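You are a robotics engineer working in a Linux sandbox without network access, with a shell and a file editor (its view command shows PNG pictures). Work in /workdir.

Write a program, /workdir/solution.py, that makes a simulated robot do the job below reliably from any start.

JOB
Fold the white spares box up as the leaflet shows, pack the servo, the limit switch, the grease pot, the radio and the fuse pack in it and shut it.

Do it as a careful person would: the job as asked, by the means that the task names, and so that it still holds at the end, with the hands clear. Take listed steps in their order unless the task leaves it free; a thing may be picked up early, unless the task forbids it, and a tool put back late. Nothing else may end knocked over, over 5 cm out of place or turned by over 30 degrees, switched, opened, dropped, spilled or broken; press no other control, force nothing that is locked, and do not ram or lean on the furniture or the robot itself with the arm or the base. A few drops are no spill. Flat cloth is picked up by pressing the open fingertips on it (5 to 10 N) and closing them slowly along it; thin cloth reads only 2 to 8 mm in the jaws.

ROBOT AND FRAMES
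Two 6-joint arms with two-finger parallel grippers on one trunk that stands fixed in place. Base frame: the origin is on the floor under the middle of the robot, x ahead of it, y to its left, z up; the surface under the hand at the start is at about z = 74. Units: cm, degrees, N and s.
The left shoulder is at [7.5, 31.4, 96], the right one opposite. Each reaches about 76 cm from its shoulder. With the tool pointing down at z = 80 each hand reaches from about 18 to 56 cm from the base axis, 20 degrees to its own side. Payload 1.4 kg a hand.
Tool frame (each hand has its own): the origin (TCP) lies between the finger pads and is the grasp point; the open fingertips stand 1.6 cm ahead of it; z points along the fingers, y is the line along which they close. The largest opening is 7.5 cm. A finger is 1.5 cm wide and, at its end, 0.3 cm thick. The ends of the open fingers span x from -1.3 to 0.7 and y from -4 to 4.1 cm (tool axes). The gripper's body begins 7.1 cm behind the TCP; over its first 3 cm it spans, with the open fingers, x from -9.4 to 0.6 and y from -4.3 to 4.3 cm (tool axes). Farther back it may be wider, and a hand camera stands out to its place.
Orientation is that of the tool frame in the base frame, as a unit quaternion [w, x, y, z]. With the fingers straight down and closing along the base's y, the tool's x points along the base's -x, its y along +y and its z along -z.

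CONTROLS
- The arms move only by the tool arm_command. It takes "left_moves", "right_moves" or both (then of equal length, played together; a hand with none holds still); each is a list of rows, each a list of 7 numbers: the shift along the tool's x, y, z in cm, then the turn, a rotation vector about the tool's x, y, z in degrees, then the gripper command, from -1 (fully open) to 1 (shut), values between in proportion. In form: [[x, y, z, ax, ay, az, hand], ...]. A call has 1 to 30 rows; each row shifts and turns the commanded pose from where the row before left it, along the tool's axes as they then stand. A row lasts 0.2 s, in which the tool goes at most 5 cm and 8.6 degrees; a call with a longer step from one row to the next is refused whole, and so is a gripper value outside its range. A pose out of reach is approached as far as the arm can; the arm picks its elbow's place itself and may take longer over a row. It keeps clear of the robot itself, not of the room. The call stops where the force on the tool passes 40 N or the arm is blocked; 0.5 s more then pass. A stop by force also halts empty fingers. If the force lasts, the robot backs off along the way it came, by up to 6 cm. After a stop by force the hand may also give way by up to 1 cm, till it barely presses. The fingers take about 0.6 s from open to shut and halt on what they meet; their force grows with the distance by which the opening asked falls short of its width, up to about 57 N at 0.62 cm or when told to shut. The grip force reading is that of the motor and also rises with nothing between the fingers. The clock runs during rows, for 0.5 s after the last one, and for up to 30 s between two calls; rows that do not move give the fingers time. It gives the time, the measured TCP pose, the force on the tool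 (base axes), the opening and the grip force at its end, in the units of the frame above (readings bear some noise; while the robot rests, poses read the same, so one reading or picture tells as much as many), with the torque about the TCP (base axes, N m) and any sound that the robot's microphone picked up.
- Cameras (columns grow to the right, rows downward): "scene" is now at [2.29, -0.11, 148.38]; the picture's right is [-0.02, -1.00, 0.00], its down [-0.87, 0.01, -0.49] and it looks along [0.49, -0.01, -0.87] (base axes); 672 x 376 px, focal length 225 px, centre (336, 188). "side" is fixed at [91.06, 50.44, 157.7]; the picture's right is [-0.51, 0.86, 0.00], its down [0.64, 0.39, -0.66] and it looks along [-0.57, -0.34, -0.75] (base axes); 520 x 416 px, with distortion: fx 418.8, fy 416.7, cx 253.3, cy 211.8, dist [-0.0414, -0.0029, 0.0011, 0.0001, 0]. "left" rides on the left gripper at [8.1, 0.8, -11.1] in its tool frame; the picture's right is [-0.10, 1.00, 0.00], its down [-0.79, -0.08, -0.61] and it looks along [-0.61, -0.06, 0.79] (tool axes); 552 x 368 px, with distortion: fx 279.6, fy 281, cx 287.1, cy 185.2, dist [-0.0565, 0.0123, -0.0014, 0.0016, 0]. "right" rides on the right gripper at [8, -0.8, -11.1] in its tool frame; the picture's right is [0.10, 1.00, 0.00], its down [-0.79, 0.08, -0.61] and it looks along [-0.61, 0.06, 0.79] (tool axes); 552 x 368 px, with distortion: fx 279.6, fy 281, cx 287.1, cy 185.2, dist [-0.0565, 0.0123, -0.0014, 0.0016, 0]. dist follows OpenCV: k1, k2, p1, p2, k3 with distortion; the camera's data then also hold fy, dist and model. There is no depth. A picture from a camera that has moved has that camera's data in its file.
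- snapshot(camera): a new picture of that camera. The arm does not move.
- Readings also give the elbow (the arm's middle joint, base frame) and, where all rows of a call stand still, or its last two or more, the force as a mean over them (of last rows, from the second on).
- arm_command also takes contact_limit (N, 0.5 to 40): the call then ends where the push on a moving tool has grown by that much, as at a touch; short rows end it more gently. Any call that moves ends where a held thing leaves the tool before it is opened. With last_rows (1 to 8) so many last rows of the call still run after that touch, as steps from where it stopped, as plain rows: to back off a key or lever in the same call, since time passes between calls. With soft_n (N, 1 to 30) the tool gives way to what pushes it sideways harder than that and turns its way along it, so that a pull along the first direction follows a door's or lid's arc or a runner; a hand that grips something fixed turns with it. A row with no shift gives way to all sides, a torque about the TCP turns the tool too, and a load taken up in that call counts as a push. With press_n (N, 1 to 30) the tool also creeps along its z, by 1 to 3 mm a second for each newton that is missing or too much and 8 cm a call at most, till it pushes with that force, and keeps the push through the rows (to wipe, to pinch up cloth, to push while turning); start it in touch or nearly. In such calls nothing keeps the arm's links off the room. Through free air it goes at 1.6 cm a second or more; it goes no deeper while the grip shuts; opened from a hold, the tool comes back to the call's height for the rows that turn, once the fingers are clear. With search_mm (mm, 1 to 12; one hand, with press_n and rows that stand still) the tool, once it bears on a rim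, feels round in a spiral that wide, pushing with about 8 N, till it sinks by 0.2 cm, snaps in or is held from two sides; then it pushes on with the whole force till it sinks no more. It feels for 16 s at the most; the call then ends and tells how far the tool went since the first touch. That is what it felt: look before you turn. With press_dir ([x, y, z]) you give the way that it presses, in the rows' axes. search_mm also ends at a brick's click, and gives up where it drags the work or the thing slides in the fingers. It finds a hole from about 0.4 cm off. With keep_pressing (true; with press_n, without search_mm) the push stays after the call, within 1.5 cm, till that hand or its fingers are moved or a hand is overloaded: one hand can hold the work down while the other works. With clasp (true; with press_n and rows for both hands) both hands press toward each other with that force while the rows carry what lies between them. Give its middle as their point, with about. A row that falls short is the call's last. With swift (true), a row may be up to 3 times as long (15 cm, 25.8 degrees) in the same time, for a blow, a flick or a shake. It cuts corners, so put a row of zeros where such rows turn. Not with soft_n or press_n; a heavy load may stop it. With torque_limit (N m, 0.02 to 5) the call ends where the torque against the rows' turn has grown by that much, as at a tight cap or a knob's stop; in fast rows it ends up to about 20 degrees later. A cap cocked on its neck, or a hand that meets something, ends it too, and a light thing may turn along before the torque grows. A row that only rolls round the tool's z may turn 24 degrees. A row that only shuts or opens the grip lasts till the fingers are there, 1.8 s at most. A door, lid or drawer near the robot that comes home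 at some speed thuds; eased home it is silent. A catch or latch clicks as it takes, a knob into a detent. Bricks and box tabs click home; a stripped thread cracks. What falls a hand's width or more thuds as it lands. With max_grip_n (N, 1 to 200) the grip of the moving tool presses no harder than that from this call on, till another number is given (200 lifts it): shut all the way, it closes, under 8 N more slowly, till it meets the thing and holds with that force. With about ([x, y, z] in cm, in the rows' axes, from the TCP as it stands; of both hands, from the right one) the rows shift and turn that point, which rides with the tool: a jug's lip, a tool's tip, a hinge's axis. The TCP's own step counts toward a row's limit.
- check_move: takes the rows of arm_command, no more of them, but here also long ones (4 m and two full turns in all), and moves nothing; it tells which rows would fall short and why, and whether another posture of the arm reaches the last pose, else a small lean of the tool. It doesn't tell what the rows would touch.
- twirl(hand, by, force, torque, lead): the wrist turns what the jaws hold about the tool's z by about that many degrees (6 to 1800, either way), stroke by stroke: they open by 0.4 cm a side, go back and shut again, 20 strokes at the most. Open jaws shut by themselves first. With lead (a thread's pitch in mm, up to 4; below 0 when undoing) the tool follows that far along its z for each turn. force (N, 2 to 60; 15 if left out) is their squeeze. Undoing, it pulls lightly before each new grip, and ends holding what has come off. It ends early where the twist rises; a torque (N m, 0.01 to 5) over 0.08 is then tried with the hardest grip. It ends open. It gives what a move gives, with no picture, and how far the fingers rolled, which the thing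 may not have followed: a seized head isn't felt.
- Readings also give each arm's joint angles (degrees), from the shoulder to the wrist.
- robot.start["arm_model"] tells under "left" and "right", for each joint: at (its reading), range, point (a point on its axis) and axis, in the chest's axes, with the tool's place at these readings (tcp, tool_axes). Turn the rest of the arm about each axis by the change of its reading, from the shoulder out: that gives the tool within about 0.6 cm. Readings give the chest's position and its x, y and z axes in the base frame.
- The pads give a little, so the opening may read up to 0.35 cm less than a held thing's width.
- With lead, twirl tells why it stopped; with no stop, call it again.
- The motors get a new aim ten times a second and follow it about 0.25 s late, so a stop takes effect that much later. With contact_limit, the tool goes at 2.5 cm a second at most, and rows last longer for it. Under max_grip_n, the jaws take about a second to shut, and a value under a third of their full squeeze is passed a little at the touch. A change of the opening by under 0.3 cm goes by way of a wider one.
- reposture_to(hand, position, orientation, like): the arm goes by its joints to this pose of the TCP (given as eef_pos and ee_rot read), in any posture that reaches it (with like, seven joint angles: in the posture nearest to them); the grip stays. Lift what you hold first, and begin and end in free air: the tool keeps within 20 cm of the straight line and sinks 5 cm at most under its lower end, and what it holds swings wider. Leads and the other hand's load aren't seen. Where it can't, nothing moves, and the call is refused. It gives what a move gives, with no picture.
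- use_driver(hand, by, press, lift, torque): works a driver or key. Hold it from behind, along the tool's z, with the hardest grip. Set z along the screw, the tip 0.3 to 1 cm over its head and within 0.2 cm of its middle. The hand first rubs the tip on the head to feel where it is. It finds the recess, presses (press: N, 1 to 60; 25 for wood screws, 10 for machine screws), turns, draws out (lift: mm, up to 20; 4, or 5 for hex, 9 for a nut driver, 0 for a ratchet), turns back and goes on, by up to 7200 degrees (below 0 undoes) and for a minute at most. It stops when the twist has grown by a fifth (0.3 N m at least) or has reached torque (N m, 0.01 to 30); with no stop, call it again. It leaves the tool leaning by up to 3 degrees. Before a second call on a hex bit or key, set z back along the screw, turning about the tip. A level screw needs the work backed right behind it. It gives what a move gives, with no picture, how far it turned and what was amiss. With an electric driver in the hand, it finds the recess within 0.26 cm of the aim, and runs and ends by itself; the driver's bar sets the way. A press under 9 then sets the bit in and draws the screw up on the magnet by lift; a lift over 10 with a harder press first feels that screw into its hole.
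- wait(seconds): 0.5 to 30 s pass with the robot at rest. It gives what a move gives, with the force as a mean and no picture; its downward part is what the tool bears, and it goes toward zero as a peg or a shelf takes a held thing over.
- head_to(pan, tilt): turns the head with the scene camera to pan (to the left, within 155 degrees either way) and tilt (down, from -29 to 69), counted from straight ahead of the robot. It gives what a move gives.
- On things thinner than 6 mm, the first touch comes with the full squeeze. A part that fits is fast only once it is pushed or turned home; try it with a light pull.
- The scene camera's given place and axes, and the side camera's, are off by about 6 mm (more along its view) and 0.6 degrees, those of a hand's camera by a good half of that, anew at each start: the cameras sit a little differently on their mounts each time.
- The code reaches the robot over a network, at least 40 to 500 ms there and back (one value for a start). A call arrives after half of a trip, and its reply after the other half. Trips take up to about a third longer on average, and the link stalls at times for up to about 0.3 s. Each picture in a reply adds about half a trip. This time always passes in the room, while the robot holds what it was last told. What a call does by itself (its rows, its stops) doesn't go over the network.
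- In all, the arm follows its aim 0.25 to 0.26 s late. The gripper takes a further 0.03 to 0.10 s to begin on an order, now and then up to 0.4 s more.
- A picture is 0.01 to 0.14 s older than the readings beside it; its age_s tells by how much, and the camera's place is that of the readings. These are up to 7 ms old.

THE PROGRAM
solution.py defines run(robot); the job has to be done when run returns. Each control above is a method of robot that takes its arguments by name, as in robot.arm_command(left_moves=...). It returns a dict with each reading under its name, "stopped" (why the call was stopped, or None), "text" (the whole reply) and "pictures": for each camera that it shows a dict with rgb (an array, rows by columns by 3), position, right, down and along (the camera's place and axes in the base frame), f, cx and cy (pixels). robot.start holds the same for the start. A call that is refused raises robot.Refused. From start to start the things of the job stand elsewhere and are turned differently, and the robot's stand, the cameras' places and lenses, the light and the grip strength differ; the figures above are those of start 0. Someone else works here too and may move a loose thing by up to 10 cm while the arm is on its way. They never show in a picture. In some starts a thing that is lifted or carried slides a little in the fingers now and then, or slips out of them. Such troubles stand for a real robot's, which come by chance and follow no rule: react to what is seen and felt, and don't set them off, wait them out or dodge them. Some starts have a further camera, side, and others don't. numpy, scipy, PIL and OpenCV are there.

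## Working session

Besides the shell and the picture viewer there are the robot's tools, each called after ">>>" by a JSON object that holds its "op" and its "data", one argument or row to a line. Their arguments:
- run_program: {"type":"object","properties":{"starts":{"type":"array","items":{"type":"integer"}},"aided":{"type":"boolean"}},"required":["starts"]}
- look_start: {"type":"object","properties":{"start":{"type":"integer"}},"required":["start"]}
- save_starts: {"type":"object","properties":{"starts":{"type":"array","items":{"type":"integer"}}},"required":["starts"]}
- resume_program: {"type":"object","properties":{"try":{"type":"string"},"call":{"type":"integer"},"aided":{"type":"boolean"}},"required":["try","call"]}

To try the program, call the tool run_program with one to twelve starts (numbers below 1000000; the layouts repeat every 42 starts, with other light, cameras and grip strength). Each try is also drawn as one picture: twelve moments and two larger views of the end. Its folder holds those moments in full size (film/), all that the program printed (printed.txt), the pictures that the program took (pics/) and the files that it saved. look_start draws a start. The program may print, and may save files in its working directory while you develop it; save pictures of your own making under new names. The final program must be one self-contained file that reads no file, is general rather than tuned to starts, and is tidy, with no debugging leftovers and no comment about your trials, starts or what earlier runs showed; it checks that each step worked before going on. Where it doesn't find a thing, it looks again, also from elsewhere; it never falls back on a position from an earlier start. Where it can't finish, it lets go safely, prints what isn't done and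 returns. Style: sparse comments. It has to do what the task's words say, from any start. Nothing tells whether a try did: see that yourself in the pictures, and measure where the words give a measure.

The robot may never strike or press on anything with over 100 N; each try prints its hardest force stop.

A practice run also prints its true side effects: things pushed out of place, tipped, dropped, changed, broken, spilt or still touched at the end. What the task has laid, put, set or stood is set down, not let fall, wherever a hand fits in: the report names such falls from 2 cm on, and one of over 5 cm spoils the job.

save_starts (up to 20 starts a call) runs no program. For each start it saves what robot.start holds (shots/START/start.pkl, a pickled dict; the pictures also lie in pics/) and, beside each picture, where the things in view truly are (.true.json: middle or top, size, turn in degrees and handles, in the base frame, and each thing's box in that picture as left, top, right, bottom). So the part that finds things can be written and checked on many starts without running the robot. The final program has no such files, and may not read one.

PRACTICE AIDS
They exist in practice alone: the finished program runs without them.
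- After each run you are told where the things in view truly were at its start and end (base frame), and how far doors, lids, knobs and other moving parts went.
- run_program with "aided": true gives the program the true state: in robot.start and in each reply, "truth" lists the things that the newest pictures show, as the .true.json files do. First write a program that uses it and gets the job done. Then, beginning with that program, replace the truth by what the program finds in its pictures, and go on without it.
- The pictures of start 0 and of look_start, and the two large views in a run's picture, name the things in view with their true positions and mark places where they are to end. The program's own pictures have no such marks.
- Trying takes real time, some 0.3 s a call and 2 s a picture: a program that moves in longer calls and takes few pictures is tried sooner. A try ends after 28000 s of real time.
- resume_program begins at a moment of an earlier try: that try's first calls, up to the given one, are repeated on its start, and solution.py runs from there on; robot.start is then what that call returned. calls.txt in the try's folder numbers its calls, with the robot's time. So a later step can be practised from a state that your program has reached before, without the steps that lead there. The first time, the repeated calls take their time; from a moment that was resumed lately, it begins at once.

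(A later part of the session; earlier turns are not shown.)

```bash
cd /workdir && cat src/base.py src/model.py src/motion.py
```

```text
"""Folds the white spares box from its flat blank, packs five parts in it and shuts it."""
import functools
import itertools
import re

import cv2
import numpy as np
from scipy import ndimage
from scipy.optimize import least_squares
from scipy.spatial.transform import Rotation

HANDS = ('left', 'right')
TABLE = 74.0
DOWN = np.diag([-1.0, 1.0, -1.0])


class Trouble(Exception):
    """A step that could not be done."""


def vec(*a):
    return np.array(a, float)


def unit(v):
    return np.asarray(v, float) / np.linalg.norm(v)


def cos(degrees):
    return np.cos(np.radians(degrees))


def sin(degrees):
    return np.sin(np.radians(degrees))


def bearing(y, x):
    return np.degrees(np.arctan2(y, x))


def wrap(degrees, period=360):
    return (degrees + period / 2) % period - period / 2


def rot(v):
    """The matrix of a rotation vector in degrees."""
    return cv2.Rodrigues(np.radians(np.asarray(v, float)))[0]


def unrot(R):
    return np.degrees(Rotation.from_matrix(R).as_rotvec())


def pose(R=None, p=(0, 0, 0)):
    T = np.eye(4)
    if R is not None:
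        T[:3, :3] = R
    T[:3, 3] = p
    return T


def shift(x, y, z):
    return pose(None, (x, y, z))


def planar(x, y, yaw, z=0.0):
    return pose(rot((0, 0, yaw)), (x, y, z))


def yaw_of(T):
    return bearing(T[1, 0], T[0, 0])


def nudge(x):
    return pose(rot(x[:3]), x[3:6])


def inv(T):
    return pose(T[:3, :3].T, -T[:3, :3].T @ T[:3, 3])


def apply(T, X):
    return np.asarray(X, float) @ T[:3, :3].T + T[:3, 3]


def turn_about(point, v):
    R = rot(v)
    return pose(R, np.asarray(point, float) - R @ point)


def blend(A, B, s):
    return pose(A[:3, :3] @ rot(s * unrot(A[:3, :3].T @ B[:3, :3])), A[:3, 3] + s * (B[:3, 3] - A[:3, 3]))


def apart(A, B):
    """The distance and the angle between two poses."""
    return np.linalg.norm(B[:3, 3] - A[:3, 3]), np.linalg.norm(unrot(A[:3, :3].T @ B[:3, :3]))


class Chain:
    """The kinematics of an arm: an upright joint, three parallel ones and a two-joint wrist."""

    def __init__(self, model, chest):
        self.used = [i for i, a in enumerate(model['axis']) if np.linalg.norm(a) > 0.5]
        self.at = np.array(model['at'], float)[self.used]
        self.lo, self.hi = np.array(model['range'], float)[self.used].T
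        self.points = apply(chest, np.array(model['point'])[self.used])
        self.axes = np.array([chest[:3, :3] @ unit(model['axis'][i]) for i in self.used])
        self.tool = chest @ pose(Rotation.from_matrix(np.array(model['tool_axes']).T).as_matrix(), model['tcp'])
        normal, bend, roll = self.axes[[1, 4, 5]]
        self.square = self.at.copy()
        self.square[4] += wrap(bearing(-normal @ roll, normal @ np.cross(bend, roll)), 180)
        T, points, axes = self.frames(self.square)
        wrist = points[5] + axes[5] * ((points[4] - points[5]) @ axes[5])
        self.wrist = apply(inv(T), wrist)
        self.heading = bearing(-axes[1][0], axes[1][1])
        back = rot((0, 0, -self.heading))
        self.plane = [complex(*(back @ (p - points[0]))[[0, 2]]) for p in (*points[1:4], wrist)]
        self.basis = Rotation.from_matrix(back @ np.array([axes[1], axes[4], np.cross(axes[1], axes[4])]).T).as_matrix()
        self.roll_sign = np.sign(axes[5] @ np.cross(axes[1], axes[4]))
        self.rest = (back @ T[:3, :3]).T @ self.basis

    def frames(self, q):
        T, points, axes = np.eye(4), [], []
        for p, a, d in zip(self.points, self.axes, q - self.at):
            points.append(apply(T, p))
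            axes.append(T[:3, :3] @ a)
            T = T @ turn_about(p, a * d)
        return T @ self.tool, np.array(points), np.array(axes)

    def forward(self, q):
        return self.frames(q)[0]

    def inverse(self, T):
        """Joint angles for an array of tool poses, and the room in degrees that is left to the nearest limit."""
        R = T[..., :3, :3]
        W = T[..., :3, 3] + R @ self.wrist - self.points[0]
        heading = bearing(W[..., 1], W[..., 0])
        c, s = cos(heading)[..., None], sin(heading)[..., None]
        M = np.stack([c * R[..., 0, :] + s * R[..., 1, :], c * R[..., 1, :] - s * R[..., 0, :], R[..., 2, :]], -2)
        M = self.basis.T @ M @ self.rest
        pitch = bearing(-M[..., 1, 2], M[..., 2, 2])
        bend = np.degrees(np.arcsin(np.clip(M[..., 0, 2], -1, 1)))
        roll = bearing(-M[..., 0, 1], M[..., 0, 0]) * self.roll_sign
        shoulder, elbow, hand, wrist = self.plane
        span = np.hypot(W[..., 0], W[..., 1]) + 1j * W[..., 2] - shoulder
        span = span - (wrist - hand) * np.exp(-1j * np.radians(pitch))
        a, b, d = abs(elbow - shoulder), abs(hand - elbow), np.abs(span)
        upper = np.angle(span) + np.arccos(np.clip((a * a + d * d - b * b) / (2 * a * d), -1, 1))
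        lower = np.angle(span - a * np.exp(1j * upper))
        first = wrap(np.degrees(np.angle(elbow - shoulder) - upper))
        second = wrap(np.degrees(np.angle(hand - elbow) - lower))
        turn = wrap(heading - self.heading) * np.sign(self.axes[0][2])
        q = wrap(self.square + np.stack([turn, first, second - first, pitch - second, bend, roll], -1))
        return q, np.minimum(np.minimum(q - self.lo, self.hi - q).min(-1), 5 * (a + b - 0.6 - d))


class Picture:
    def __init__(self, data):
        self.rgb = np.asarray(data['rgb'])
        self.K = np.array([[data['f'], 0, data['cx']], [0, data.get('fy', data['f']), data['cy']], [0, 0, 1.0]])
        self.dist = np.array(data.get('dist', np.zeros(5)), float)
        R = Rotation.from_matrix(np.array([data['right'], data['down'], data['along']]).T).as_matrix()
        self.given = pose(R, data['position'])
        self.T = self.given
        self.balls = []

    def pixels(self, C):
        """The pixels of points in the camera's frame."""
        z = np.maximum(C[..., 2], 0.5)
        x, y = C[..., 0] / z, C[..., 1] / z
        k1, k2, p1, p2 = self.dist[:4]
        r = np.minimum(x * x + y * y, 2.5)
        g = 1 + r * (k1 + k2 * r)
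        u = x * g + 2 * p1 * x * y + p2 * (r + 2 * x * x)
        v = y * g + 2 * p2 * x * y + p1 * (r + 2 * y * y)
        return np.stack([self.K[0, 0] * u + self.K[0, 2], self.K[1, 1] * v + self.K[1, 2]], -1)

    def project(self, X, T=None):
        return self.pixels(apply(inv(self.T if T is None else T), X))

    def on_plane(self, uv, z):
        n = cv2.undistortPoints(np.array(uv, float).reshape(-1, 1, 2), self.K, self.dist).reshape(-1, 2)
        d = np.c_[n, np.ones(len(n))] @ self.T[:3, :3].T
        return self.T[:3, 3] + d * ((z - self.T[2, 3]) / np.minimum(d[:, 2], -1e-3))[:, None]

    def from_above(self, xs, ys, z):
        """The level plane at height z on a grid (rows along x, columns along y), and where it is in view."""
        X = np.stack([*np.meshgrid(xs, ys, indexing='ij'), np.full((len(xs), len(ys)), z)], -1)
        C = apply(inv(self.T), X)
        uv = self.pixels(C).astype(np.float32)
        h, w = self.rgb.shape[:2]
        seen = (C[..., 2] > 1) & (uv > 0).all(-1) & (uv < (w - 1, h - 1)).all(-1)
        return cv2.remap(self.rgb, uv, None, cv2.INTER_LINEAR).astype(np.float32), seen


CARD = 0.28
WALL = 4.92
SIDES = {'+': 1, '-': -1}


def both(points):
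    return points + [(-u, v) for u, v in points[::-1]]


def blank_panels():
    """For each panel of the flat blank: its parent, the middle of its crease, the way outward and its outline.

    The box frame lies on the table under the middle of the floor, with v toward the lid and u across.
    """
    panels = {
        'floor': (None, (0, 0), (0, 1), both([(8.65, -9.15), (8.65, 9.15)])),
        'front': ('floor', (0, -9.15), (0, -1), both([(8.65, -9.15), (8.65, -14.07)])),
        'roll': ('front', (0, -14.07), (0, -1), both([(8.3, -14.07), (8.3, -14.75)])),
        'inner': ('roll', (0, -14.75), (0, -1),
                  both([(8.3, -14.75), (8.3, -19.3), (6.5, -19.3), (6.3, -19.6), (3.1, -19.6), (2.9, -19.3)])),
        'back': ('floor', (0, 9.15), (0, 1), both([(8.65, 9.15), (8.65, 14.04)])),
        'lid': ('back', (0, 14.04), (0, 1), both([(8.2, 14.04), (8.2, 31.35)])),
        'flap': ('lid', (0, 31.35), (0, 1), both([(7.8, 31.35), (6.7, 35.4)]))}
    for c, s in SIDES.items():
        for name, parent, crease, out, outline in (
                ('side', 'floor', (8.65, 0), (1, 0), [(8.65, -8.8), (13.57, -8.8), (13.57, 8.8), (8.65, 8.8)]),
                ('front ear', 'side' + c, (11.1, -8.8), (0, -1),
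                 [(8.9, -8.8), (13.3, -8.8), (13.3, -12.8), (12.3, -14.7), (8.9, -14.7)]),
                ('back ear', 'side' + c, (11.1, 8.8), (0, 1),
                 [(8.9, 8.8), (13.3, 8.8), (13.3, 12.5), (12.3, 14.4), (8.9, 14.4)]),
                ('wing', 'lid', (8.2, 23), (1, 0),
                 [(8.2, 14.65), (9.4, 15.15), (10.6, 16.3), (11.6, 17.7), (12.4, 19.2), (12.4, 29.2), (8.2, 30.65)])):
            panels[name + c] = (parent, (s * crease[0], crease[1]), (s * out[0], out[1]),
                                [(s * u, v) for u, v in outline])
    return panels


PANELS = blank_panels()
NAMES = list(PANELS)
HINGES = [name for name in NAMES if name not in ('floor', 'inner')]
SLOTS = [[(s * 2.85, -8.62), (s * 6.55, -8.62), (s * 6.55, -8.17), (s * 2.85, -8.17)] for s in (1, -1)]


def panel_poses(angles):
    """Where each panel's flat coordinates lie in the box frame. The roll-over's two creases share its angle."""
    poses = {'floor': np.eye(4)}
    for name in NAMES[1:]:
        parent, crease, (a, b), _ = PANELS[name]
        angle = angles.get('roll', 0) / 2 if name in ('roll', 'inner') else angles.get(name, 0)
        poses[name] = poses[parent] @ turn_about(vec(*crease, CARD / 2), vec(b, -a, 0) * angle)
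    return np.array([poses[n] for n in NAMES])


def family(name):
    return [name] + [m for n in NAMES if PANELS[n][0] == name for m in family(n)]


def rim_points(step=0.45):
    """Points along all outlines: panel, place, way outward and the panel beyond (-1 at a cut edge)."""
    outlines = [np.array(PANELS[n][3], np.float32) for n in NAMES]
    found = []
    for i, outline, hole in [(i, o, False) for i, o in enumerate(outlines)] + [(0, np.float32(s), True) for s in SLOTS]:
        for a, b in zip(outline, np.roll(outline, -1, 0)):
            length = np.linalg.norm(b - a)
            if length < 0.8:
                continue
            out = vec(b[1] - a[1], a[0] - b[0]) / length
            if (cv2.pointPolygonTest(outline, tuple(map(float, (a + b) / 2 + 0.05 * out)), False) > 0) != hole:
                out = -out
            n = max(1, int(length / step))
            for s in (np.arange(n) + 0.5) / n:
                p = a + s * (b - a)
                beyond = [j for j, o in enumerate(outlines)
                          if j != i and cv2.pointPolygonTest(o, tuple(map(float, p + 0.05 * out)), False) > 0]
                found.append((i, (*p, CARD / 2), (*out, 0), beyond[0] if beyond else -1))
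    return [np.array(column) for column in zip(*found)]


RIM_PANEL, RIM_PLACE, RIM_OUT, RIM_BEYOND = rim_points()
HULLS = [cv2.convexHull(np.array(PANELS[n][3], np.float32), clockwise=False)[:, 0].astype(float) for n in NAMES]


def footprint(angles):
    """Points along the outlines of all panels, in the box frame."""
    T = panel_poses(angles)[RIM_PANEL[::3]]
    return np.einsum('nij,nj->ni', T[:, :3, :3], RIM_PLACE[::3]) + T[:, :3, 3]


def hidden(points, owner, eye, poses):
    """Which points of the box frame some panel hides from the eye."""
    result = np.zeros(len(points), bool)
    for i, (T, hull) in enumerate(zip(poses, HULLS)):
        P, E = apply(inv(T), points), apply(inv(T), eye)
        a, b = P[:, 2] - CARD / 2, E[2] - CARD / 2
        crosses = (a * b < 0) & (owner != i)
        if crosses.any():
            X = P[crosses, :2] + (E[:2] - P[crosses, :2]) * (a / (a - b + 1e-12))[crosses, None]
            along = np.roll(hull, -1, 0) - hull
            along /= np.linalg.norm(along, axis=1)[:, None]
            D = X[:, None] - hull
            result[crosses] |= (along[:, 0] * D[..., 1] - along[:, 1] * D[..., 0] > -0.15).all(1)
    return result


def hinge_frame(name, angles=None):
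    """A frame on a panel's crease, fixed to its parent: x is the way outward when flat, z the parent's inner side."""
    parent, crease, (a, b), _ = PANELS[name]
    return panel_poses(angles or {})[NAMES.index(parent)] @ planar(*crease, bearing(b, a)) @ shift(0.34 * (name == 'roll'), 0, 0)


def panel_length(name):
    _, crease, out, outline = PANELS[name]
    return 4.89 if name == 'roll' else float(((np.array(outline) - crease) @ out).max())


TIP = vec(0.2, 0, 1.52)
OPEN = 7.5
STIFFNESS = vec(470, 620, 450, 60, 24, 21)  # of the joints, in N cm a degree


def hand_pieces(width):
    """The corners of the hand's convex pieces in the tool frame: two fingers, body, camera and wrist."""
    w = width / 2
    finger = [(0.6, w, 1.6), (-0.3, w + 0.3, 1.6), (0.6, w + 1, -1.4), (-3.2, w + 0.6, -1.4), (-8.5, w + 1.6, -5.5),
              (0.6, w + 1.6, -5.5), (0.6, w, -7), (-8.5, w, -7)]
    halves = [[(-9.4, 5.2, -7.1), (0.6, 5.2, -7.1), (-9.4, 5.2, -10), (0.6, 5.2, -10), (-8, 3, -14), (-0.8, 3, -14)],
              [(0.6, 1.5, -12), (6, 2.6, -9), (10.3, 2.6, -10), (9, 2.6, -14)],
              [(-8, 3, -14), (-0.8, 3, -14), (-8, 4, -27), (-0.8, 4, -27)]]
    mirror = vec(1, -1, 1)
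    return [np.array(finger), finger * mirror] + [np.r_[half, half * mirror] for half in halves]


def hand_points(width):
    return np.concatenate(hand_pieces(width))


@functools.lru_cache(None)
def hand_cloud(width):
    """Points all over the hand, and which of them belong to the fingers."""
    clouds = []
    for corners in hand_pieces(width):
        P = np.concatenate([np.linspace(a, b, int(np.linalg.norm(b - a)) + 2) for a, b in itertools.combinations(corners, 2)])
        P = np.r_[corners, P]
        clouds.append(np.r_[corners, P[np.unique(np.floor(P / 2), axis=0, return_index=True)[1]]])
    cloud = np.concatenate(clouds)
    return cloud, np.arange(len(cloud)) < len(clouds[0]) + len(clouds[1])


def spread(poses, points):
    """The points carried by each of an array of poses."""
    return points @ np.swapaxes(poses[..., :3, :3], -1, -2) + poses[..., None, :3, 3]


def hand_pose(frame, tip, side, roll=0.0, pitch=0.0, twist=0.0, at=TIP):
    """A tool pose in some frame: the jaws close along its x and the camera is toward side times its y.

    roll leans the hand's body toward -x and pitch leans it toward the camera; twist turns it all about the upright.
    """
    R = rot((0, 0, twist)) @ rot((0, -roll, 0)) @ rot((-side * pitch, 0, 0)) @ rot((0, 0, 90 * side)) @ rot((180, 0, 0))
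    return frame @ pose(R, np.asarray(tip, float) - R @ at)


def reading(reply, hand):
    w, x, y, z = reply[hand + '_ee_rot']
    return pose(Rotation.from_quat([x, y, z, w]).as_matrix(), reply[hand + '_eef_pos'])


class Arm:
    """One arm. goal and now are true poses; aim and read are what the robot takes them for."""

    def __init__(self, hand, start):
        self.hand = hand
        self.side = 1 if hand == 'left' else -1
        self.chain = Chain(start['arm_model'][hand], pose(np.array(start['chest axes']).T, start['chest position']))
        self.offsets = np.zeros(6)
        self.mount_error = np.eye(4)
        self.update(start)
        self.start_afresh()
        self.opening = OPEN
        self.busy = False

    def update(self, reply):
        self.read = reading(reply, self.hand)
        self.joints = reply[self.hand + '_joint angles']
        self.q = np.array(self.joints)[self.chain.used]
        self.width = reply[self.hand + '_width']
        self.squeeze = reply[self.hand + '_gripper_force']
        self.force = np.array(reply[self.hand + '_wrist_force'])

    def start_afresh(self):
        self.aim, self.goal, self.trim, self.load = self.read, self.now, np.zeros(3), np.zeros(2)
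        self.unsure = True

    def correction(self, q, offsets):
        return self.chain.forward(q + offsets) @ inv(self.chain.forward(q))

    @property
    def now(self):
        return self.correction(self.q, self.offsets) @ self.read

    def command(self):
        """The aim that brings the hand to its goal while the two fingertips bear down with their load."""
        q = self.chain.inverse(self.goal)[0]
        _, points, axes = self.chain.frames(q)
        tips = apply(self.goal, TIP + np.outer((-1, 1), (0, self.opening / 2, 0)))
        torque = sum((np.cross(tip - points, (0, 0, load)) * axes).sum(1) for tip, load in zip(tips, self.load))
        return shift(*self.trim) @ self.correction(q, -self.offsets - torque / STIFFNESS) @ self.goal

    def rows(self, track):
        rows = []
        for self.goal, self.opening, self.load in track:
            step = inv(self.aim) @ self.command()
            move, turn = step[:3, 3], unrot(step[:3, :3])
            move = move * min(1, 4.95 / (np.linalg.norm(move) + 1e-9))
            turn = turn * min(1, 8.55 / (np.linalg.norm(turn) + 1e-9))
            self.aim = self.aim @ pose(rot(turn), move)
            rows.append([float(x) for x in (*move, *turn, np.clip(1 - 2 * self.opening / OPEN, -1, 1))])
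        return rows

    def balls(self):
        """Balls (x, y, z, radius) that fill the arm from shoulder to wrist."""
        joints = self.chain.frames(self.q + self.offsets)[1][1:5]
        return [(*p, 4.5) for a, b in zip(joints, joints[1:]) for p in np.linspace(a, b, 12)]

    def room(self, poses, width=OPEN):
        """For each pose, the degrees left to the nearest limit; below 0 where the robot's own body is in the way."""
        q, room = self.chain.inverse(poses)
        room = np.minimum(room, self.chain.hi[3] - q[..., 3] + self.offsets[3])
        P = spread(poses, hand_points(width))
        trunk = np.maximum(P[..., 0] - 16.5, P[..., 2] - 93).min(-1)
        shoulder = (np.linalg.norm(P[..., :2] - self.chain.points[0, :2], axis=-1) - 11).min(-1)
        return np.minimum(room, 4 * np.minimum(trunk, shoulder))


class Rig:
    """Both arms and the cameras."""

    def __init__(self, robot):
        self.robot = robot
        self.arms = [Arm(h, robot.start) for h in HANDS]
        self.scene_error = np.eye(4)
        self.heard = ''

    def other(self, arm):
        return self.arms[self.arms[0] is arm]

    def take(self, reply):
        for arm in self.arms:
            arm.update(reply)
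        self.heard += reply.get('heard') or ''
        return reply

    def play(self, tracks, carrying=False, **options):
        """Runs lists of (true pose, opening, load), one entry a row. Returns why it ended early, or None."""
        n = max(len(t) for t in tracks.values())
        tracks = {arm: t + [t[-1]] * (n - len(t)) for arm, t in tracks.items()}
        first, repeats = 0, 2
        while first < n:
            moves = {arm.hand + '_moves': arm.rows(track[first:first + 30]) for arm, track in tracks.items()}
            reply = self.take(self.robot.arm_command(**moves, **options))
            trouble = reply['stopped']
            for arm in self.arms:
                short = [line for line in reply['text'].split('\n') if line.startswith(arm.hand + ' hand')]
                if reply['stopped'] or short and (np.array(apart(arm.aim, arm.read)) > (2, 5)).any():
                    arm.start_afresh()
                    trouble = trouble or short[0]
                arm.unsure |= bool(short)
            lost = re.search(r'row (\d+).*held thing left', trouble or '')
            if trouble and (carrying or not lost):
                return trouble
            repeats -= bool(lost)
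            first += int(lost.group(1)) - (repeats >= 0) if lost else 30
        return None

    def track(self, arm, goals, speed, width=None, rest=0, load=None):
        """Rows through the goals at speed cm a second, the opening going evenly to each (pose, opening)."""
        rows, A, w = [], arm.goal, arm.opening if width is None else width
        for goal in goals:
            B, w1 = goal if isinstance(goal, tuple) else (goal, w)
            cm, degrees = apart(A, B)
            n = max(1, int(np.ceil(max(5 * cm / speed, degrees / min(7.5, speed)) - 0.05)))
            rows += [(blend(A, B, i / n), w + (w1 - w) * i / n) for i in range(1, n + 1)]
            A, w = B, w1
        rows += [(A, w)] * rest
        loads = np.linspace(arm.load, arm.load if load is None else load, len(rows) + 1)[1:]
        return [(*row, share) for row, share in zip(rows, loads)]

    def go(self, arm, *goals, speed=10.0, width=None, rest=0, load=None, **options):
        return self.play({arm: self.track(arm, goals, speed, width, rest, load)}, **options)

    def jaws(self, arm, width, rest=3, **options):
        return self.go(arm, width=width, rest=rest, **options)

    def settle(self, arm, within=0.12):
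        """Trims the aim till the hand stands where it was sent."""
        gain, last = 0.9, np.zeros(3)
        for _ in range(3):
            miss = apply(arm.goal, TIP) - apply(arm.now, TIP)
            if np.abs(miss).max() < within:
                break
            gain, last = gain * (0.45 if miss @ last < -0.4 * last @ last else 1), miss
            arm.trim = np.clip(arm.trim + gain * miss, -1.2, 1.2)
            self.go(arm, rest=1)

    def press(self, arm, load, gap=0.0):
        """Lowers the hand by the gap that is left, and makes its two fingertips bear down with these forces."""
        stopped = gap and self.go(arm, shift(0, 0, -gap - 0.15) @ arm.goal, speed=2.5)
        deeper = 0.02 * (sum(load) - max(arm.load.sum(), arm.force[2]))
        stopped = stopped or self.go(arm, shift(0, 0, -deeper) @ arm.goal, load=np.array(load, float), rest=3)
        for _ in range(3):
            if stopped or abs(self.sinking(arm)) < 0.14:
                break
            stopped = self.go(arm, shift(0, 0, -self.sinking(arm)) @ arm.goal, speed=2.5)
        return stopped

    def sinking(self, arm):
        """How much deeper a hand has to go to bear down with its load."""
        return float(np.clip((arm.load.sum() - arm.force[2]) / 22, -0.3, 0.3))

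    def route(self, arm, goal, height, width):
        """Rows up to where all of the hand is above height, over by the joints, and down to the goal."""
        def raised(T, extra=0.0):
            lift = max(0, TABLE + height + extra - apply(T, hand_points(OPEN))[:, 2].min())
            T = shift(0, 0, lift) @ T
            inward = unit(np.r_[arm.chain.points[0, :2] - T[:2, 3], 0])
            for back in np.arange(0, 12, 0.5):
                if arm.chain.inverse(shift(*back * inward) @ T)[1] > 2.5:
                    break
            return shift(*back * inward) @ T

        for extra in (0, 2, 4, 7):
            A, B = raised(arm.goal, extra), raised(goal, extra)
            qa, qb = arm.chain.inverse(np.array([A, B]))[0]
            n = int(np.ceil(max(apart(A, B)[0] / 1.5, np.abs(qb - qa).max() / 3, 1)))
            way = [arm.chain.forward(qa + (qb - qa) * i / n) for i in range(1, n + 1)]
            if min(apply(T, hand_points(OPEN))[:, 2].min() for T in way) > TABLE + height - 1:
                break
        kept = [A]
        for T, after in zip(way, way[1:]):
            cm, degrees = apart(kept[-1], after)
            if cm > 4.2 or degrees > 7.5:
                kept.append(T)
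        rows = self.track(arm, [A], 14)
        n = int(np.ceil(apart(B, goal)[0] / 2.2)) + 1
        way = kept[1:] + [blend(B, goal, 1 - (1 - i / n) ** 1.6) for i in range(n + 1)]
        return rows + [(T, arm.opening if width is None else width, np.zeros(2)) for T in way]

    def pin_aim(self, arm):
        """Rows are steps from the commanded pose; after a stop this makes that pose known again."""
        arm.start_afresh()
        x, y, z, w = map(float, Rotation.from_matrix(arm.aim[:3, :3]).as_quat())
        try:
            self.take(self.robot.reposture_to(hand=arm.hand, position=arm.aim[:3, 3].tolist(), orientation=[w, x, y, z],
                                              like=list(arm.joints)))
            arm.unsure = False
        except self.robot.Refused as e:
            print('REFUSED', e)

    def travel(self, goals, height, width=None):
        """Takes each arm to its goal over everything that is lower than height."""
        for _ in range(3):
            for arm in goals:
                arm.trim = np.zeros(3)
                if arm.unsure:
                    self.pin_aim(arm)
            self.play({arm: self.route(arm, goal, height, width) for arm, goal in goals.items()})
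            goals = {arm: goal for arm, goal in goals.items() if (np.array(apart(arm.now, goal)) > (1.8, 5)).any()}
            if not goals:
                return
            for arm in goals:
                arm.start_afresh()
        raise Trouble('a hand did not get where it was sent')

    def picture(self, arm=None):
        """A picture from an arm's camera or else from the head's, with its pose corrected."""
        name = arm.hand if arm else 'scene'
        picture = Picture(self.robot.snapshot(camera=name)['pictures'][name])
        if arm:
            picture.T = arm.correction(arm.q, arm.offsets) @ picture.given @ arm.mount_error
        else:
            picture.T = picture.given @ self.scene_error
        picture.balls = [ball for other in self.arms if other is not arm for ball in other.balls()]
        return picture
```

```bash
cd /workdir && cat src/bench.py src/plan.py src/scene.py src/calib.py exp/h.py
```

```text
class Bench(Rig):
    """The robot together with what it knows of the box."""

    def __init__(self, robot):
        super().__init__(robot)
        self.B = None
        self.angles = {name: 0.0 for name in HINGES}
        self.edge = 0.0

    def rest_pose(self, arm):
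        return hand_pose(np.eye(4), (25, 48 * arm.side, TABLE + 23), arm.side, twist=115 * arm.side)

    def height(self):
        """A height over the table that clears the box and the parts."""
        return max(4.0, 2 + footprint(self.angles)[:, 2].max())

    def parked(self, arm):
        return apart(arm.goal, self.rest_pose(arm))[0] < 3

    def park(self, *arms):
        goals = {arm: self.rest_pose(arm) for arm in arms or self.arms if not self.parked(arm) or arm.unsure}
        if goals:
            self.travel(goals, max(16, self.height()), OPEN)

    def find_blank(self):
        for pan, tilt in ((0, 57), (15, 50), (-15, 64)):
            self.take(self.robot.head_to(pan=pan, tilt=tilt))
            view = View(self.picture(), (0.6, 0.6))
            fit = max((Fit([view], B, {}, slide=3, reaches=(5, 3, 2)) for B in blank_guesses(view.picture)),
                      key=lambda f: f.merit)
            if fit.share() > 0.6:
                return fit.B
        raise Trouble('the flat box was not found')

    def sight_from_hands(self, B):
        """Looks at the blank from many postures of both arms, and at the fingertips in the same pictures."""
        sightings, tips = [], []
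        for arm in self.arms:
            pictures = []
            for goal in survey_poses(arm, B, 7):
                self.travel({arm: goal}, 5)
                pictures.append(self.picture(arm))
                seen = sight_blank(pictures[-1], B)
                if seen:
                    sightings.append((arm, arm.q, pictures[-1].given, *seen))
            mount = inv(arm.read) @ pictures[-1].given
            pixels = sight_tips(pictures, mount, arm.width)
            if pixels is not None:
                tips.append((arm, pictures[0], mount, arm.width, pixels))
            self.park(arm)
        return sightings, tips

    def survey(self):
        """Finds the blank and calibrates both arms and the head's camera on it."""
        self.park()
        B = self.find_blank()
        for _ in range(3):
            sightings, tips = self.sight_from_hands(B)
            before, B = B, self.find_blank()
            if apart(before, B)[0] < 1 and all(sum(s[0] is arm for s in sightings) >= 4 for arm in self.arms):
                break
        else:
            raise Trouble('the hand cameras did not make out the blank')
        self.B = calibrate(self.arms, sightings, tips, B)
        view = View(self.picture(), (0.7, 0.7))
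        self.scene_error = inv(view.picture.given) @ Fit([view], self.B, {}, slide=0.01, reaches=(7, 5, 3, 2)).cameras[0]
        view.picture.T = view.picture.given @ self.scene_error
        self.edge = table_edge(view.picture, self.B)

    def interpret(self, views, changed, slide):
        """Lays the box on the views: first its pose, by the panels that haven't moved, then the hinges that have."""
        moved = {n for name in changed for n in family(name)}
        among = [n for n in NAMES if n not in moved]
        angles = dict(self.angles)
        guesses = [self.B] + slid_poses(views if slide < 3 else views[-1:], self.B, angles, slide, 3 * slide + 2, among)
        if slide >= 3:
            guesses += [slid_poses(views, B, angles, 1.2, 4, among)[0] for B in guesses[1:]]
        fit = max((Fit(views, B, angles, slide=1.5, reaches=(6, 3), among=among) for B in guesses), key=lambda f: f.merit)
        doubts = {n: 8 if n in changed else 2.5 for n in angles if n in changed or angles[n] > 2}
        options = likely_angles(views, fit.B, angles, changed) if changed else [angles]
        return max((Fit(views, fit.B, a, doubts, slide=0.5, reaches=(5, 3, 3)) for a in options), key=lambda f: f.worth(changed))

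    def make_out(self, views, changed, slide):
        fit = self.interpret(views, changed, slide)
        if fit.share() < 0.7:
            fit = max(fit, self.interpret(views, changed, 7), key=lambda f: f.merit - 5 * apart(f.B, self.B)[0])
        return fit

    def look(self, *arms, changed=None, slide=1.5):
        """Updates the box's pose and angles. changed gives the range in which each moved hinge may now stand."""
        changed = changed or {}
        views = [View(self.picture(arm), (0.25, 0.12)) for arm in arms] + [View(self.picture(), (0.12, 0.2))]
        self.seen(views, changed, slide)
        fit = self.make_out(views, changed, slide)
        idle = [arm for arm in self.arms if not arm.busy and not self.parked(arm)]
        if idle and (fit.share() < 0.6 or any(fit.share(family(name), 12) < 0.68 for name in changed)):
            self.park(*idle)
            views[-1] = View(self.picture(), (0.12, 0.2))
            self.seen(views, changed, slide)
            fit = self.make_out(views, changed, slide)
        if fit.share() < 0.42:
            raise Trouble('the box was not made out')
        self.B, self.angles = planar(*fit.B[:2, 3], yaw_of(fit.B), TABLE), fit.angles
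        return fit


class Way:
    """One way to do a step: the hand's key poses in the box frame, what it costs and how it is carried out."""

    def __init__(self, cost, poses, width, touches=(), bears=None, **details):
        self.cost, self.poses, self.width, self.touches, self.bears = cost, np.array(poses), width, touches, bears
        self.arm = self.only = None
        self.fixed, self.margin = slice(None), 0.7
        self.__dict__.update(details)

    def clearance(self, angles):
        """How near the hand comes to the table and to the panels that it isn't meant to touch."""
        cloud, finger = hand_cloud(self.width)
        P = spread(self.poses[self.fixed], cloud)
        least = P[:, ~finger, 2].min()
        for name, T, hull in zip(NAMES, panel_poses(angles), HULLS):
            if T[2, 2] < 0.995 or apply(T, vec(*hull[0], 0))[2] > 1:
                Q = apply(inv(T), P[:, ~finger] if name in self.touches else P)
                out = np.maximum(np.r_[hull.min(0), 0] - Q, Q - np.r_[hull.max(0), CARD])
                least = min(least, np.linalg.norm(np.maximum(out, 0), axis=-1).min())
        return least

    def clear(self, angles):
        return self.clearance(angles) > self.margin


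def standing_walls(angles):
    return [name for name in ('side+', 'side-') if angles[name] > 50]


class Planner(Bench):
    """Chooses among the ways to do a step, and shifts the box where none is in reach."""

    def __init__(self, robot):
        super().__init__(robot)
        self.loose = {}
        self.bounds = None

    def claim_space(self):
        """The box may be moved within the span of the blank and the parts, but no farther from the robot."""
        P = apply(self.B, footprint({}))
        ys = np.r_[P[:, 1], [T[1, 3] for T in self.loose.values()]]
        self.bounds = (vec(15, ys.min() - 1), vec(P[:, 0].max() + 1.5, ys.max() + 1))

    def part_gap(self, P, but=()):
        return gap_to({name: T for name, T in self.loose.items() if name not in but}, P)

    def costs(self, ways, boxes, margin):
        """The cost of each way with each arm at each pose of the box; infinite where it can't be done."""
        table = np.full((len(boxes), len(ways), 2), np.inf)
        for j, way in enumerate(ways):
            poses = boxes[:, None] @ way.poses
            fine = self.part_gap(spread(poses, hand_points(way.width)), way.touches).min(1) > 0.6
            if way.bears is not None:
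                fine &= spread(boxes, way.bears[None])[:, 0, 0] > self.edge + margin / 2
            for k, arm in enumerate(self.arms):
                if way.only in (None, arm):
                    room = arm.room(poses, way.width).min(1)
                    table[:, j, k] = np.where(fine & (room > margin), way.cost + 0.3 * np.maximum(12 - room, 0), np.inf)
        return table

    def places(self):
        """Poses to which the box can be slid, nearest first, with the cost of going there."""
        turns = np.arange(-60, 61, 6) if standing_walls(self.angles) else [0]
        steps = np.array(list(itertools.product(np.arange(-14, 9, 2), np.arange(-21, 22, 3), turns)))
        cost = np.linalg.norm(steps * vec(1, 0.8, 0.35), axis=1)
        x, y, yaw = self.B[0, 3], self.B[1, 3], yaw_of(self.B)
        rim = footprint(self.angles)
        weight = rim.mean(0)[None]
        start = self.part_gap(apply(self.B, rim))
        for i in np.argsort(cost)[1:]:
            path = np.array([planar(*(vec(x, y, yaw) + s * steps[i]), TABLE) for s in (0.25, 0.5, 0.75, 1)])
            P = spread(path, rim)
            if (P[-1, :, :2] > self.bounds[0]).all() and (P[-1, :, :2] < self.bounds[1]).all() \
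                    and min(path[-1, 0, 3] - 2, spread(path[-1], weight)[0, 0]) > self.edge + 4.5:
                overhang = max(0, self.edge + 10 - path[-1, 0, 3])
                yield path[-1], cost[i] + overhang + 8 * max(0, min(start, 1) - self.part_gap(P).min())

    def better_place(self, steps):
        """The cost of sliding the box to where all these steps can be done, and that pose; None if there is none."""
        best, least = None, np.inf
        places = self.places()
        while True:
            batch = list(itertools.islice(places, 60))
            if not batch or min(cost for _, cost in batch) > least:
                return least, best
            boxes = np.array([B for B, _ in batch])
            total = sum(self.costs(ways, boxes, 6).min((1, 2)) for ways in steps) + [cost for _, cost in batch]
            if total.min() < least:
                best, least = boxes[total.argmin()], total.min()

    def best(self, ways):
        """The best of the ways with the box where it is, or None."""
        table = self.costs(ways, self.B[None], 3)[0]
        if not np.isfinite(table).any():
            return None
        j, k = np.unravel_index(table.argmin(), table.shape)
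        ways[j].arm = self.arms[k]
        return ways[j]

    def easiest(self, options):
        """The key of those steps that are in reach, or else of those for which the box has to move least."""
        options = {key: [[w for w in step if w.clear(self.angles)] for step in steps] for key, steps in options.items()}
        ready = [key for key, steps in options.items() if all(map(self.best, steps))]
        return ready[0] if ready else min(options, key=lambda key: self.better_place(options[key])[0] if all(options[key]) else np.inf)

    def choose(self, *steps, later=()):
        """The best way for each step. If the box has to move for them, it is put where the later steps can be done too."""
        steps, later = ([[w for w in step if w.clear(self.angles)] for step in s] for s in (steps, later))
        for _ in range(5 if all(steps) else 0):
            best = [self.best(ways) for ways in steps]
            if all(best) and self.B[0, 3] > self.edge + 5:
                return best if len(best) > 1 else best[0]
            goal = self.better_place(steps + [step for step in later if step])[1] if later else None
            goal = self.better_place(steps)[1] if goal is None else goal
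            if goal is None:
                break
            self.slide_box(goal)
        raise Trouble('no way was found to reach the box')


XS, YS = np.arange(5, 90, 0.5), np.arange(-70, 80, 0.5)


def blank_mask(B, xs, ys, angles=None):
    """The box's footprint on a grid."""
    mask = np.zeros((len(xs), len(ys)), np.uint8)
    for name, T in zip(NAMES, panel_poses(angles or {})):
        P = apply(B @ T, [(*p, 0) for p in PANELS[name][3]])
        corners = np.c_[(P[:, 1] - ys[0]) / (ys[1] - ys[0]), (P[:, 0] - xs[0]) / (xs[1] - xs[0])]
        cv2.fillPoly(mask, [np.rint(8 * corners).astype(np.int32)], 1, shift=3)
    return mask


def blank_guesses(picture, count=4):
    """The likeliest poses of the flat blank in a picture of the whole table."""
    image, seen = picture.from_above(XS, YS, TABLE + CARD)
    pale = image.min(2)
    white = np.percentile(pale[30:110, 80:220], 92)
    signs = np.where(seen & (pale > 0.33 * white), np.clip((pale / white - 0.8) * 8, -1, 1), 0).astype(np.float32)
    span = np.arange(-40, 40.1, 0.5)
    signs = np.pad(signs, len(span) // 2)
    found = []
    for yaw in range(-180, 180, 4):
        inside = blank_mask(planar(0, 0, yaw), span, span)
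        border = cv2.dilate(inside, np.ones((11, 11))) - inside
        core = cv2.erode(inside, np.ones((11, 11)))
        kernel = (inside - 0.7 * core - border).astype(np.float32)
        merit = cv2.matchTemplate(signs, kernel, cv2.TM_CCORR)
        i, j = np.unravel_index(merit.argmax(), merit.shape)
        found.append((merit[i, j], XS[i], YS[j], yaw))
    guesses = []
    for _, x, y, yaw in sorted(found, reverse=True):
        B = planar(x, y, yaw, TABLE)
        if all(apart(B, other)[0] > 4 or apart(B, other)[1] > 10 for other in guesses):
            guesses.append(B)
    return guesses[:count]


def table_edge(picture, B):
    """How far ahead of the robot the table begins."""
    image, seen = picture.from_above(XS, YS, TABLE)
    blank = blank_mask(B, XS, YS)
    ring = cv2.dilate(blank, np.ones((17, 17))) > cv2.dilate(blank, np.ones((7, 7)))
    colour = np.median(image[ring & seen & (XS > B[0, 3] - 5)[:, None]], axis=0)
    level = image.sum(2) / colour.sum()
    tint = np.abs(image / (image.sum(2, keepdims=True) + 1) - colour / colour.sum()).max(2)
    table = (tint < 0.025) & (level > 0.65) & (level < 1.25)
    usable = seen & (cv2.dilate(blank, np.ones((5, 5))) == 0) & (np.abs(YS - B[1, 3]) < 35)
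    share = (table & usable).sum(1) / np.maximum(usable.sum(1), 1)
    rise = [share[i:i + 6].mean() - share[i - 6:i].mean() if 6 <= i and XS[i] < B[0, 3] else -1 for i in range(len(XS))]
    return float(XS[np.argmax(rise)])


def survey_poses(arm, B, count):
    """Hand poses over the flat blank whose joint angles differ as much as they can."""
    rng = np.random.default_rng(0)
    poses = []
    for _ in range(1500):
        tip = apply(B, rng.uniform((-9, -14, 4), (9, 26, 9)))
        poses.append(hand_pose(np.eye(4), tip, arm.side, rng.uniform(-22, 22), rng.uniform(-12, 22), rng.uniform(-75, 75)))
    poses = np.array(poses)
    gaze = apply(inv(B), poses[:, :3, 3] + poses[:, :3, :3] @ vec(-2, 0, 5))
    fine = (arm.room(poses) > 7) & (np.abs(gaze[:, 0]) < 8) & (np.abs(gaze[:, 1] - 7) < 19)
    poses = poses[fine & (arm.side * poses[:, 1, 3] > -12)]
    if len(poses) < count:
        raise Trouble('the blank is out of reach')
    q = arm.chain.inverse(poses)[0] * vec(1.5, 1, 1, 1, 1.5, 0.5)
    chosen = [int(q[:, 5].argmin())]
    while len(chosen) < count:
        chosen.append(int(np.linalg.norm(q[:, None] - q[chosen], axis=2).min(1).argmax()))
    return [poses[i] for i in sorted(chosen, key=lambda i: q[i, 5])]


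def sight_blank(picture, B):
    """Where a camera stands in the flat blank's frame, and the covariance of that; None if the blank doesn't show."""
    view = View(picture, (5, 2))
    eye = picture.T[:3, 3]
    moves = [lambda d, axis=axis: turn_about(eye, axis * d) for axis in picture.T[:3, :3].T]
    steps = np.arange(-9, 9.1, 0.5)
    fits = [Fit([view], guess, {}, slide=0.01, reaches=(14, 9, 6, 4, 3))
            for guess in best_offsets([view], B, {}, moves, [steps, steps, steps[2:-2:2]])]
    fit = max(fits, key=lambda f: f.merit)
    return (inv(fit.B) @ fit.cameras[0], fit.covariance[6:, 6:]) if fit.share(least=60) > 0.55 else None


def tip_corners(width):
    return np.array([(0.5, s * (width / 2 + 0.13), TIP[2]) for s in (-1, 1)])


def sight_tips(pictures, mount, width):
    """The pixels of the open fingertips, from pictures with a changing background; None if they don't stand out."""
    grey = np.percentile([p.rgb.mean(2) for p in pictures], 80, axis=0).astype(np.float32)
    found = []
    for corner in tip_corners(width):
        uv = pictures[0].project(corner, mount)
        ahead = unit(uv - pictures[0].project(corner - vec(-0.25, 0, 1), mount))
        origin = np.rint(uv).astype(int) - 24
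        patch = grey[origin[1]:origin[1] + 48, origin[0]:origin[0] + 48]
        patch = cv2.resize(patch, None, fx=4, fy=4, interpolation=cv2.INTER_CUBIC)
        dark, light = np.percentile(patch, (2, 70))
        if light < 1.8 * dark:
            return None
        labels = ndimage.label(patch < (dark + light) / 2)[0]
        P = np.argwhere(labels == 1 + np.bincount(labels.ravel())[1:].argmax())[:, ::-1]
        along = P @ ahead
        end = P[along > along.max() - 8].mean(0)
        found.append(origin + (end + ahead * (along.max() - end @ ahead) + 0.5) / 4 - 0.5)
    return np.array(found)


def calibrate(arms, sightings, tips, B):
    """Finds each arm's joint offsets and camera mount from its sightings of the blank; returns the blank's pose."""
    sigma = np.r_[3, 3, 3, np.tile([1.0, 1.0, 1.0, 2.0, 2.0, 2.5, 0.4, 0.4, 0.4, 0.35, 0.35, 0.35], 2)]
    floor = np.diag([0.2, 0.2, 0.2, 0.08, 0.08, 0.08]) ** 2
    scales = [np.linalg.inv(np.linalg.cholesky(s[-1] + floor)) for s in sightings]

    def misses(x):
        found = []
        for (arm, q, given, C, _), scale in zip(sightings, scales):
            own = x[3:].reshape(2, 12)[arms.index(arm)]
            D = inv(B @ planar(*x[:3]) @ C) @ arm.correction(q, own[:6]) @ given @ nudge(own[6:])
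            found.append(scale @ np.r_[unrot(D[:3, :3]), D[:3, 3]])
        for arm, picture, mount, width, pixels in tips:
            own = x[3:].reshape(2, 12)[arms.index(arm)]
            found.append((picture.project(tip_corners(width), mount @ nudge(own[6:])) - pixels).ravel() / 0.7)
        return np.r_[np.concatenate(found), x / sigma]

    x = least_squares(misses, np.zeros(len(sigma)), loss='soft_l1', f_scale=2, max_nfev=12).x
    for arm, own in zip(arms, x[3:].reshape(2, 12)):
        arm.offsets, arm.mount_error = own[:6], nudge(own[6:])
        arm.goal = arm.correction(arm.q, arm.offsets) @ arm.goal
    return B @ planar(*x[:3])


import pickle, json, time, os
np.set_printoptions(precision=2, suppress=True, linewidth=200)
SHORT={'lid flap':'flap','back wall':'back','front wall':'front','inner wall':'inner','wall top':'top','left side':'side-','right side':'side+','left back ear':'back ear-','right back ear':'back ear+','left front ear':'front ear-','right front ear':'front ear+','left lid wing':'wing-','right lid wing':'wing+','lid':'lid'}
_log=open('log.txt','w')
_t0=time.time()
def print(*a):
    _log.write(' '.join(str(x) for x in a).replace('np.float64','')+'\n'); _log.flush()
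class Spy:
    def __init__(s,robot): s._r=robot; s.start=robot.start; s.Refused=robot.Refused; s.calls=0; s.T={}; s.last=robot.start; s.eat(robot.start)
    def eat(s,r):
        s.last=r; s.fresh=set(); s.time=r.get('time',getattr(s,'__dict__').get('time',0))
        for t in r.get('truth') or []:
            n=t['name']
            if n=='white spares box': s.T['box']=(t['centre'],t['yaw'],t['tilt']); s.fresh.add('box')
            elif n.startswith('white spares box ') and 'now' in t: s.T[SHORT[n[17:]]]=t['now']; s.fresh.add(SHORT[n[17:]])
            else: s.T[n]=t
        if 'top' in s.T and 'inner' in s.T:
            s.T['roll']=s.T['top']+s.T['inner']
            if {'top','inner'}&s.fresh: s.fresh.add('roll')
    def __getattr__(s,n):
        f=getattr(s._r,n)
        def call(**k):
            r=f(**k); s.calls+=1; s.eat(r)
            if n=='arm_command':
                short=[l for l in r['text'].split('\n') if l.startswith(('left hand','right hand'))]
                odd=[l for l in r['text'].split('\n') if 'sound' in l.lower() or 'click' in l.lower() or 'thud' in l.lower() or 'heard' in l.lower()]
                if odd: print('   ♪',s.calls,odd)
                if r['stopped'] or short: print('   !!',s.calls,str(r['stopped'])[:110],short and short[0][:200])
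            return r
        return call
def _note(self,arm):
    return ','.join(f"{self.robot.T.get(n,-99):.0f}" for n in self.watch)+f"/{arm.squeeze:.0f}/{arm.width:.2f}/{arm.force[2]:.0f}"
Bench.note=_note; Bench.watch=()
def tv(j,*names): return ','.join(f"{j.robot.T.get(n,-99):.0f}"+('' if n in j.robot.fresh else '?') for n in names or j.watch)
def report(j,tag='',fit=None):
    T=j.robot.T; s=f"[{j.robot.calls} {time.time()-_t0:.0f}r] {tag} B=({j.B[0,3]:.1f},{j.B[1,3]:.1f},{yaw_of(j.B):.1f})"
    if 'box' in T: s+=f" true({T['box'][0][0]},{T['box'][0][1]},{T['box'][1]:.0f}"+(f" z{T['box'][0][2]} tilt{T['box'][2]})" if T['box'][2] else ')')
    s+=' '+' '.join(f"{n}={a:.0f}/{tv(j,n)}" for n,a in j.angles.items() if abs(a)>2 or abs(T.get(n,0))>2)
    print(s+(f' share {fit.share():.2f}' if fit else ''))
def save(j,tag,quiet=False):
    d={k:v for k,v in j.__dict__.items() if k not in('robot','arms')}
    pickle.dump((d,[{**a.__dict__,'chain':a.chain.__dict__} for a in j.arms],j.robot.T),open(f'ck_{tag}.pkl','wb')); quiet or print('checkpoint',tag,'call',j.robot.calls)
def restore(cls,robot,path,calls=0):
    d,arms,T=pickle.load(open('/workdir/'+path,'rb')); j=cls.__new__(cls); j.heard=''; j.__dict__.update(d); j.robot=Spy(robot); j.robot.calls=calls; j.arms=[]
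    for a in arms: x=Arm.__new__(Arm); x.load=np.zeros(2); x.unsure=True; x.__dict__.update(a); x.chain=Chain.__new__(Chain); x.chain.__dict__.update(a['chain']); j.arms.append(x)
    j.robot.T={**T,**j.robot.T}; return j
def snap(j,*cams):
    for c in cams: j.robot.snapshot(camera=c)
ITEMS=['servo','limit switch','grease pot','radio','fuse pack']
def cheat(j):
    j.loose={n:planar(*j.robot.T[n]['centre'][:2],j.robot.T[n]['yaw'],TABLE) for n in ITEMS if n in j.robot.T}; j.claim_space()
    for a in j.arms: a.busy=False
def _seen(j,views,changed,slide):
    pickle.dump(dict(views=[(v.picture.__dict__,v.doubt) for v in views],B=j.B,angles=j.angles,changed=changed,slide=slide,T=dict(j.robot.T),fresh=set(j.robot.fresh)),open(f'look_{j.robot.calls:03d}.pkl','wb'))
Bench.seen=_seen
class Stop(Exception): pass
def check(j,tag,fit):
    report(j,tag,fit); T=j.robot.T
    bad=[n for n,a in j.angles.items() if n in j.robot.fresh and abs(a-T[n])>9]
    if bad or fit.share()<0.5: raise Stop(str(bad))
def guarded(f):
    def run(robot):
        try: f(robot)
        except (Stop,Trouble) as e: print('STOP',type(e).__name__,e)
    return run

def sync(j):
    """after a resume: take the state from the truth"""
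    for a in j.arms:
        a.update(j.robot.last); d=apart(a.aim,a.read); print('aim-read',a.hand,np.array(d))
        if d[0]>1.5 or d[1]>3: a.start_afresh()
    fresh=set()
    for c in ('scene','left','right'): j.robot.snapshot(camera=c); fresh|=j.robot.fresh
    T=j.robot.T; j.angles={n:float(T.get(n,0)) if n in fresh else j.angles.get(n,0.0) for n in HINGES}
    j.B=planar(T['box'][0][0]-0.9,T['box'][0][1],T['box'][1],TABLE)
    j.look(slide=2.5)
_look=Bench.look
def _look2(j,*a,**k):
    f=_look(j,*a,**k); report(j,'look '+' '.join(x.hand for x in a)+' '+','.join(k.get('changed') or ()),f); return f
Bench.look=_look2

KNOWN=('time','left_','right_','chest','head pan','left joints','right joints')
def sounds(j): return [l for l in j.robot.last['text'].split('\n') if not l.startswith(KNOWN)]
import sys
_trace=open('trace.txt','w')
_take=Rig.take
def _take2(j,reply):
    before=[a.read for a in j.arms]; widths=[a.width for a in j.arms]
    _take(j,reply)
    f=sys._getframe(1); names=[]
    while f and len(names)<2:
        if f.f_code.co_name not in ('play','go','jaws','<lambda>','run'): names.append(f.f_code.co_name)
        f=f.f_back
    s=f"{j.robot.calls} {'<'.join(names)[:22]:22s} {tv(j)}"
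    for a,b,w in zip(j.arms,before,widths):
        if apart(a.read,b)[0]>0.02 or abs(a.width-w)>0.02 or abs(a.force[2])>7:
            F=getattr(j,'frame',None); F=(j.B if j.B is not None else np.eye(4))@(np.eye(4) if F is None else F)
            p=apply(inv(F)@a.now,TIP); e=p-apply(inv(F)@a.goal,TIP)
            s+=f" |{a.hand[0]} p{p[0]:.1f},{p[1]:.1f},{p[2]:.2f} e{e[0]:.1f},{e[1]:.1f},{e[2]:.1f} w{a.width:.2f} g{a.squeeze:.0f} F"+','.join(f'{x:.0f}' for x in a.force@F[:3,:3])
    _trace.write(s+(' STOP' if reply.get('stopped') else '')+' '+(reply.get('heard') or '')+'\n'); _trace.flush()
    return reply
Rig.take=_take2

def truly(j,n):
    t=j.robot.T.get(n)
    if not t: return ''
    p=apply(inv(j.B),t['centre']); return f"true {t['centre']} yaw {t['yaw']} tilt {t.get('tilt')} box({p[0]:.1f},{p[1]:.1f})"
_close=Packer.close_look
def _close2(j,arm,name,P):
    m,Q=sight_part(j.picture(arm),name,P[:3,3],12,0.15)
    print(f"[{j.robot.calls}] close {arm.hand} {name} merit {m:.2f} ({Q[0,3]:.1f},{Q[1,3]:.1f},{yaw_of(Q):.0f}) exp ({P[0,3]:.1f},{P[1,3]:.1f},{yaw_of(P):.0f})",truly(j,name))
    return Q if m>0.55 else None
Packer.close_look=_close2
```

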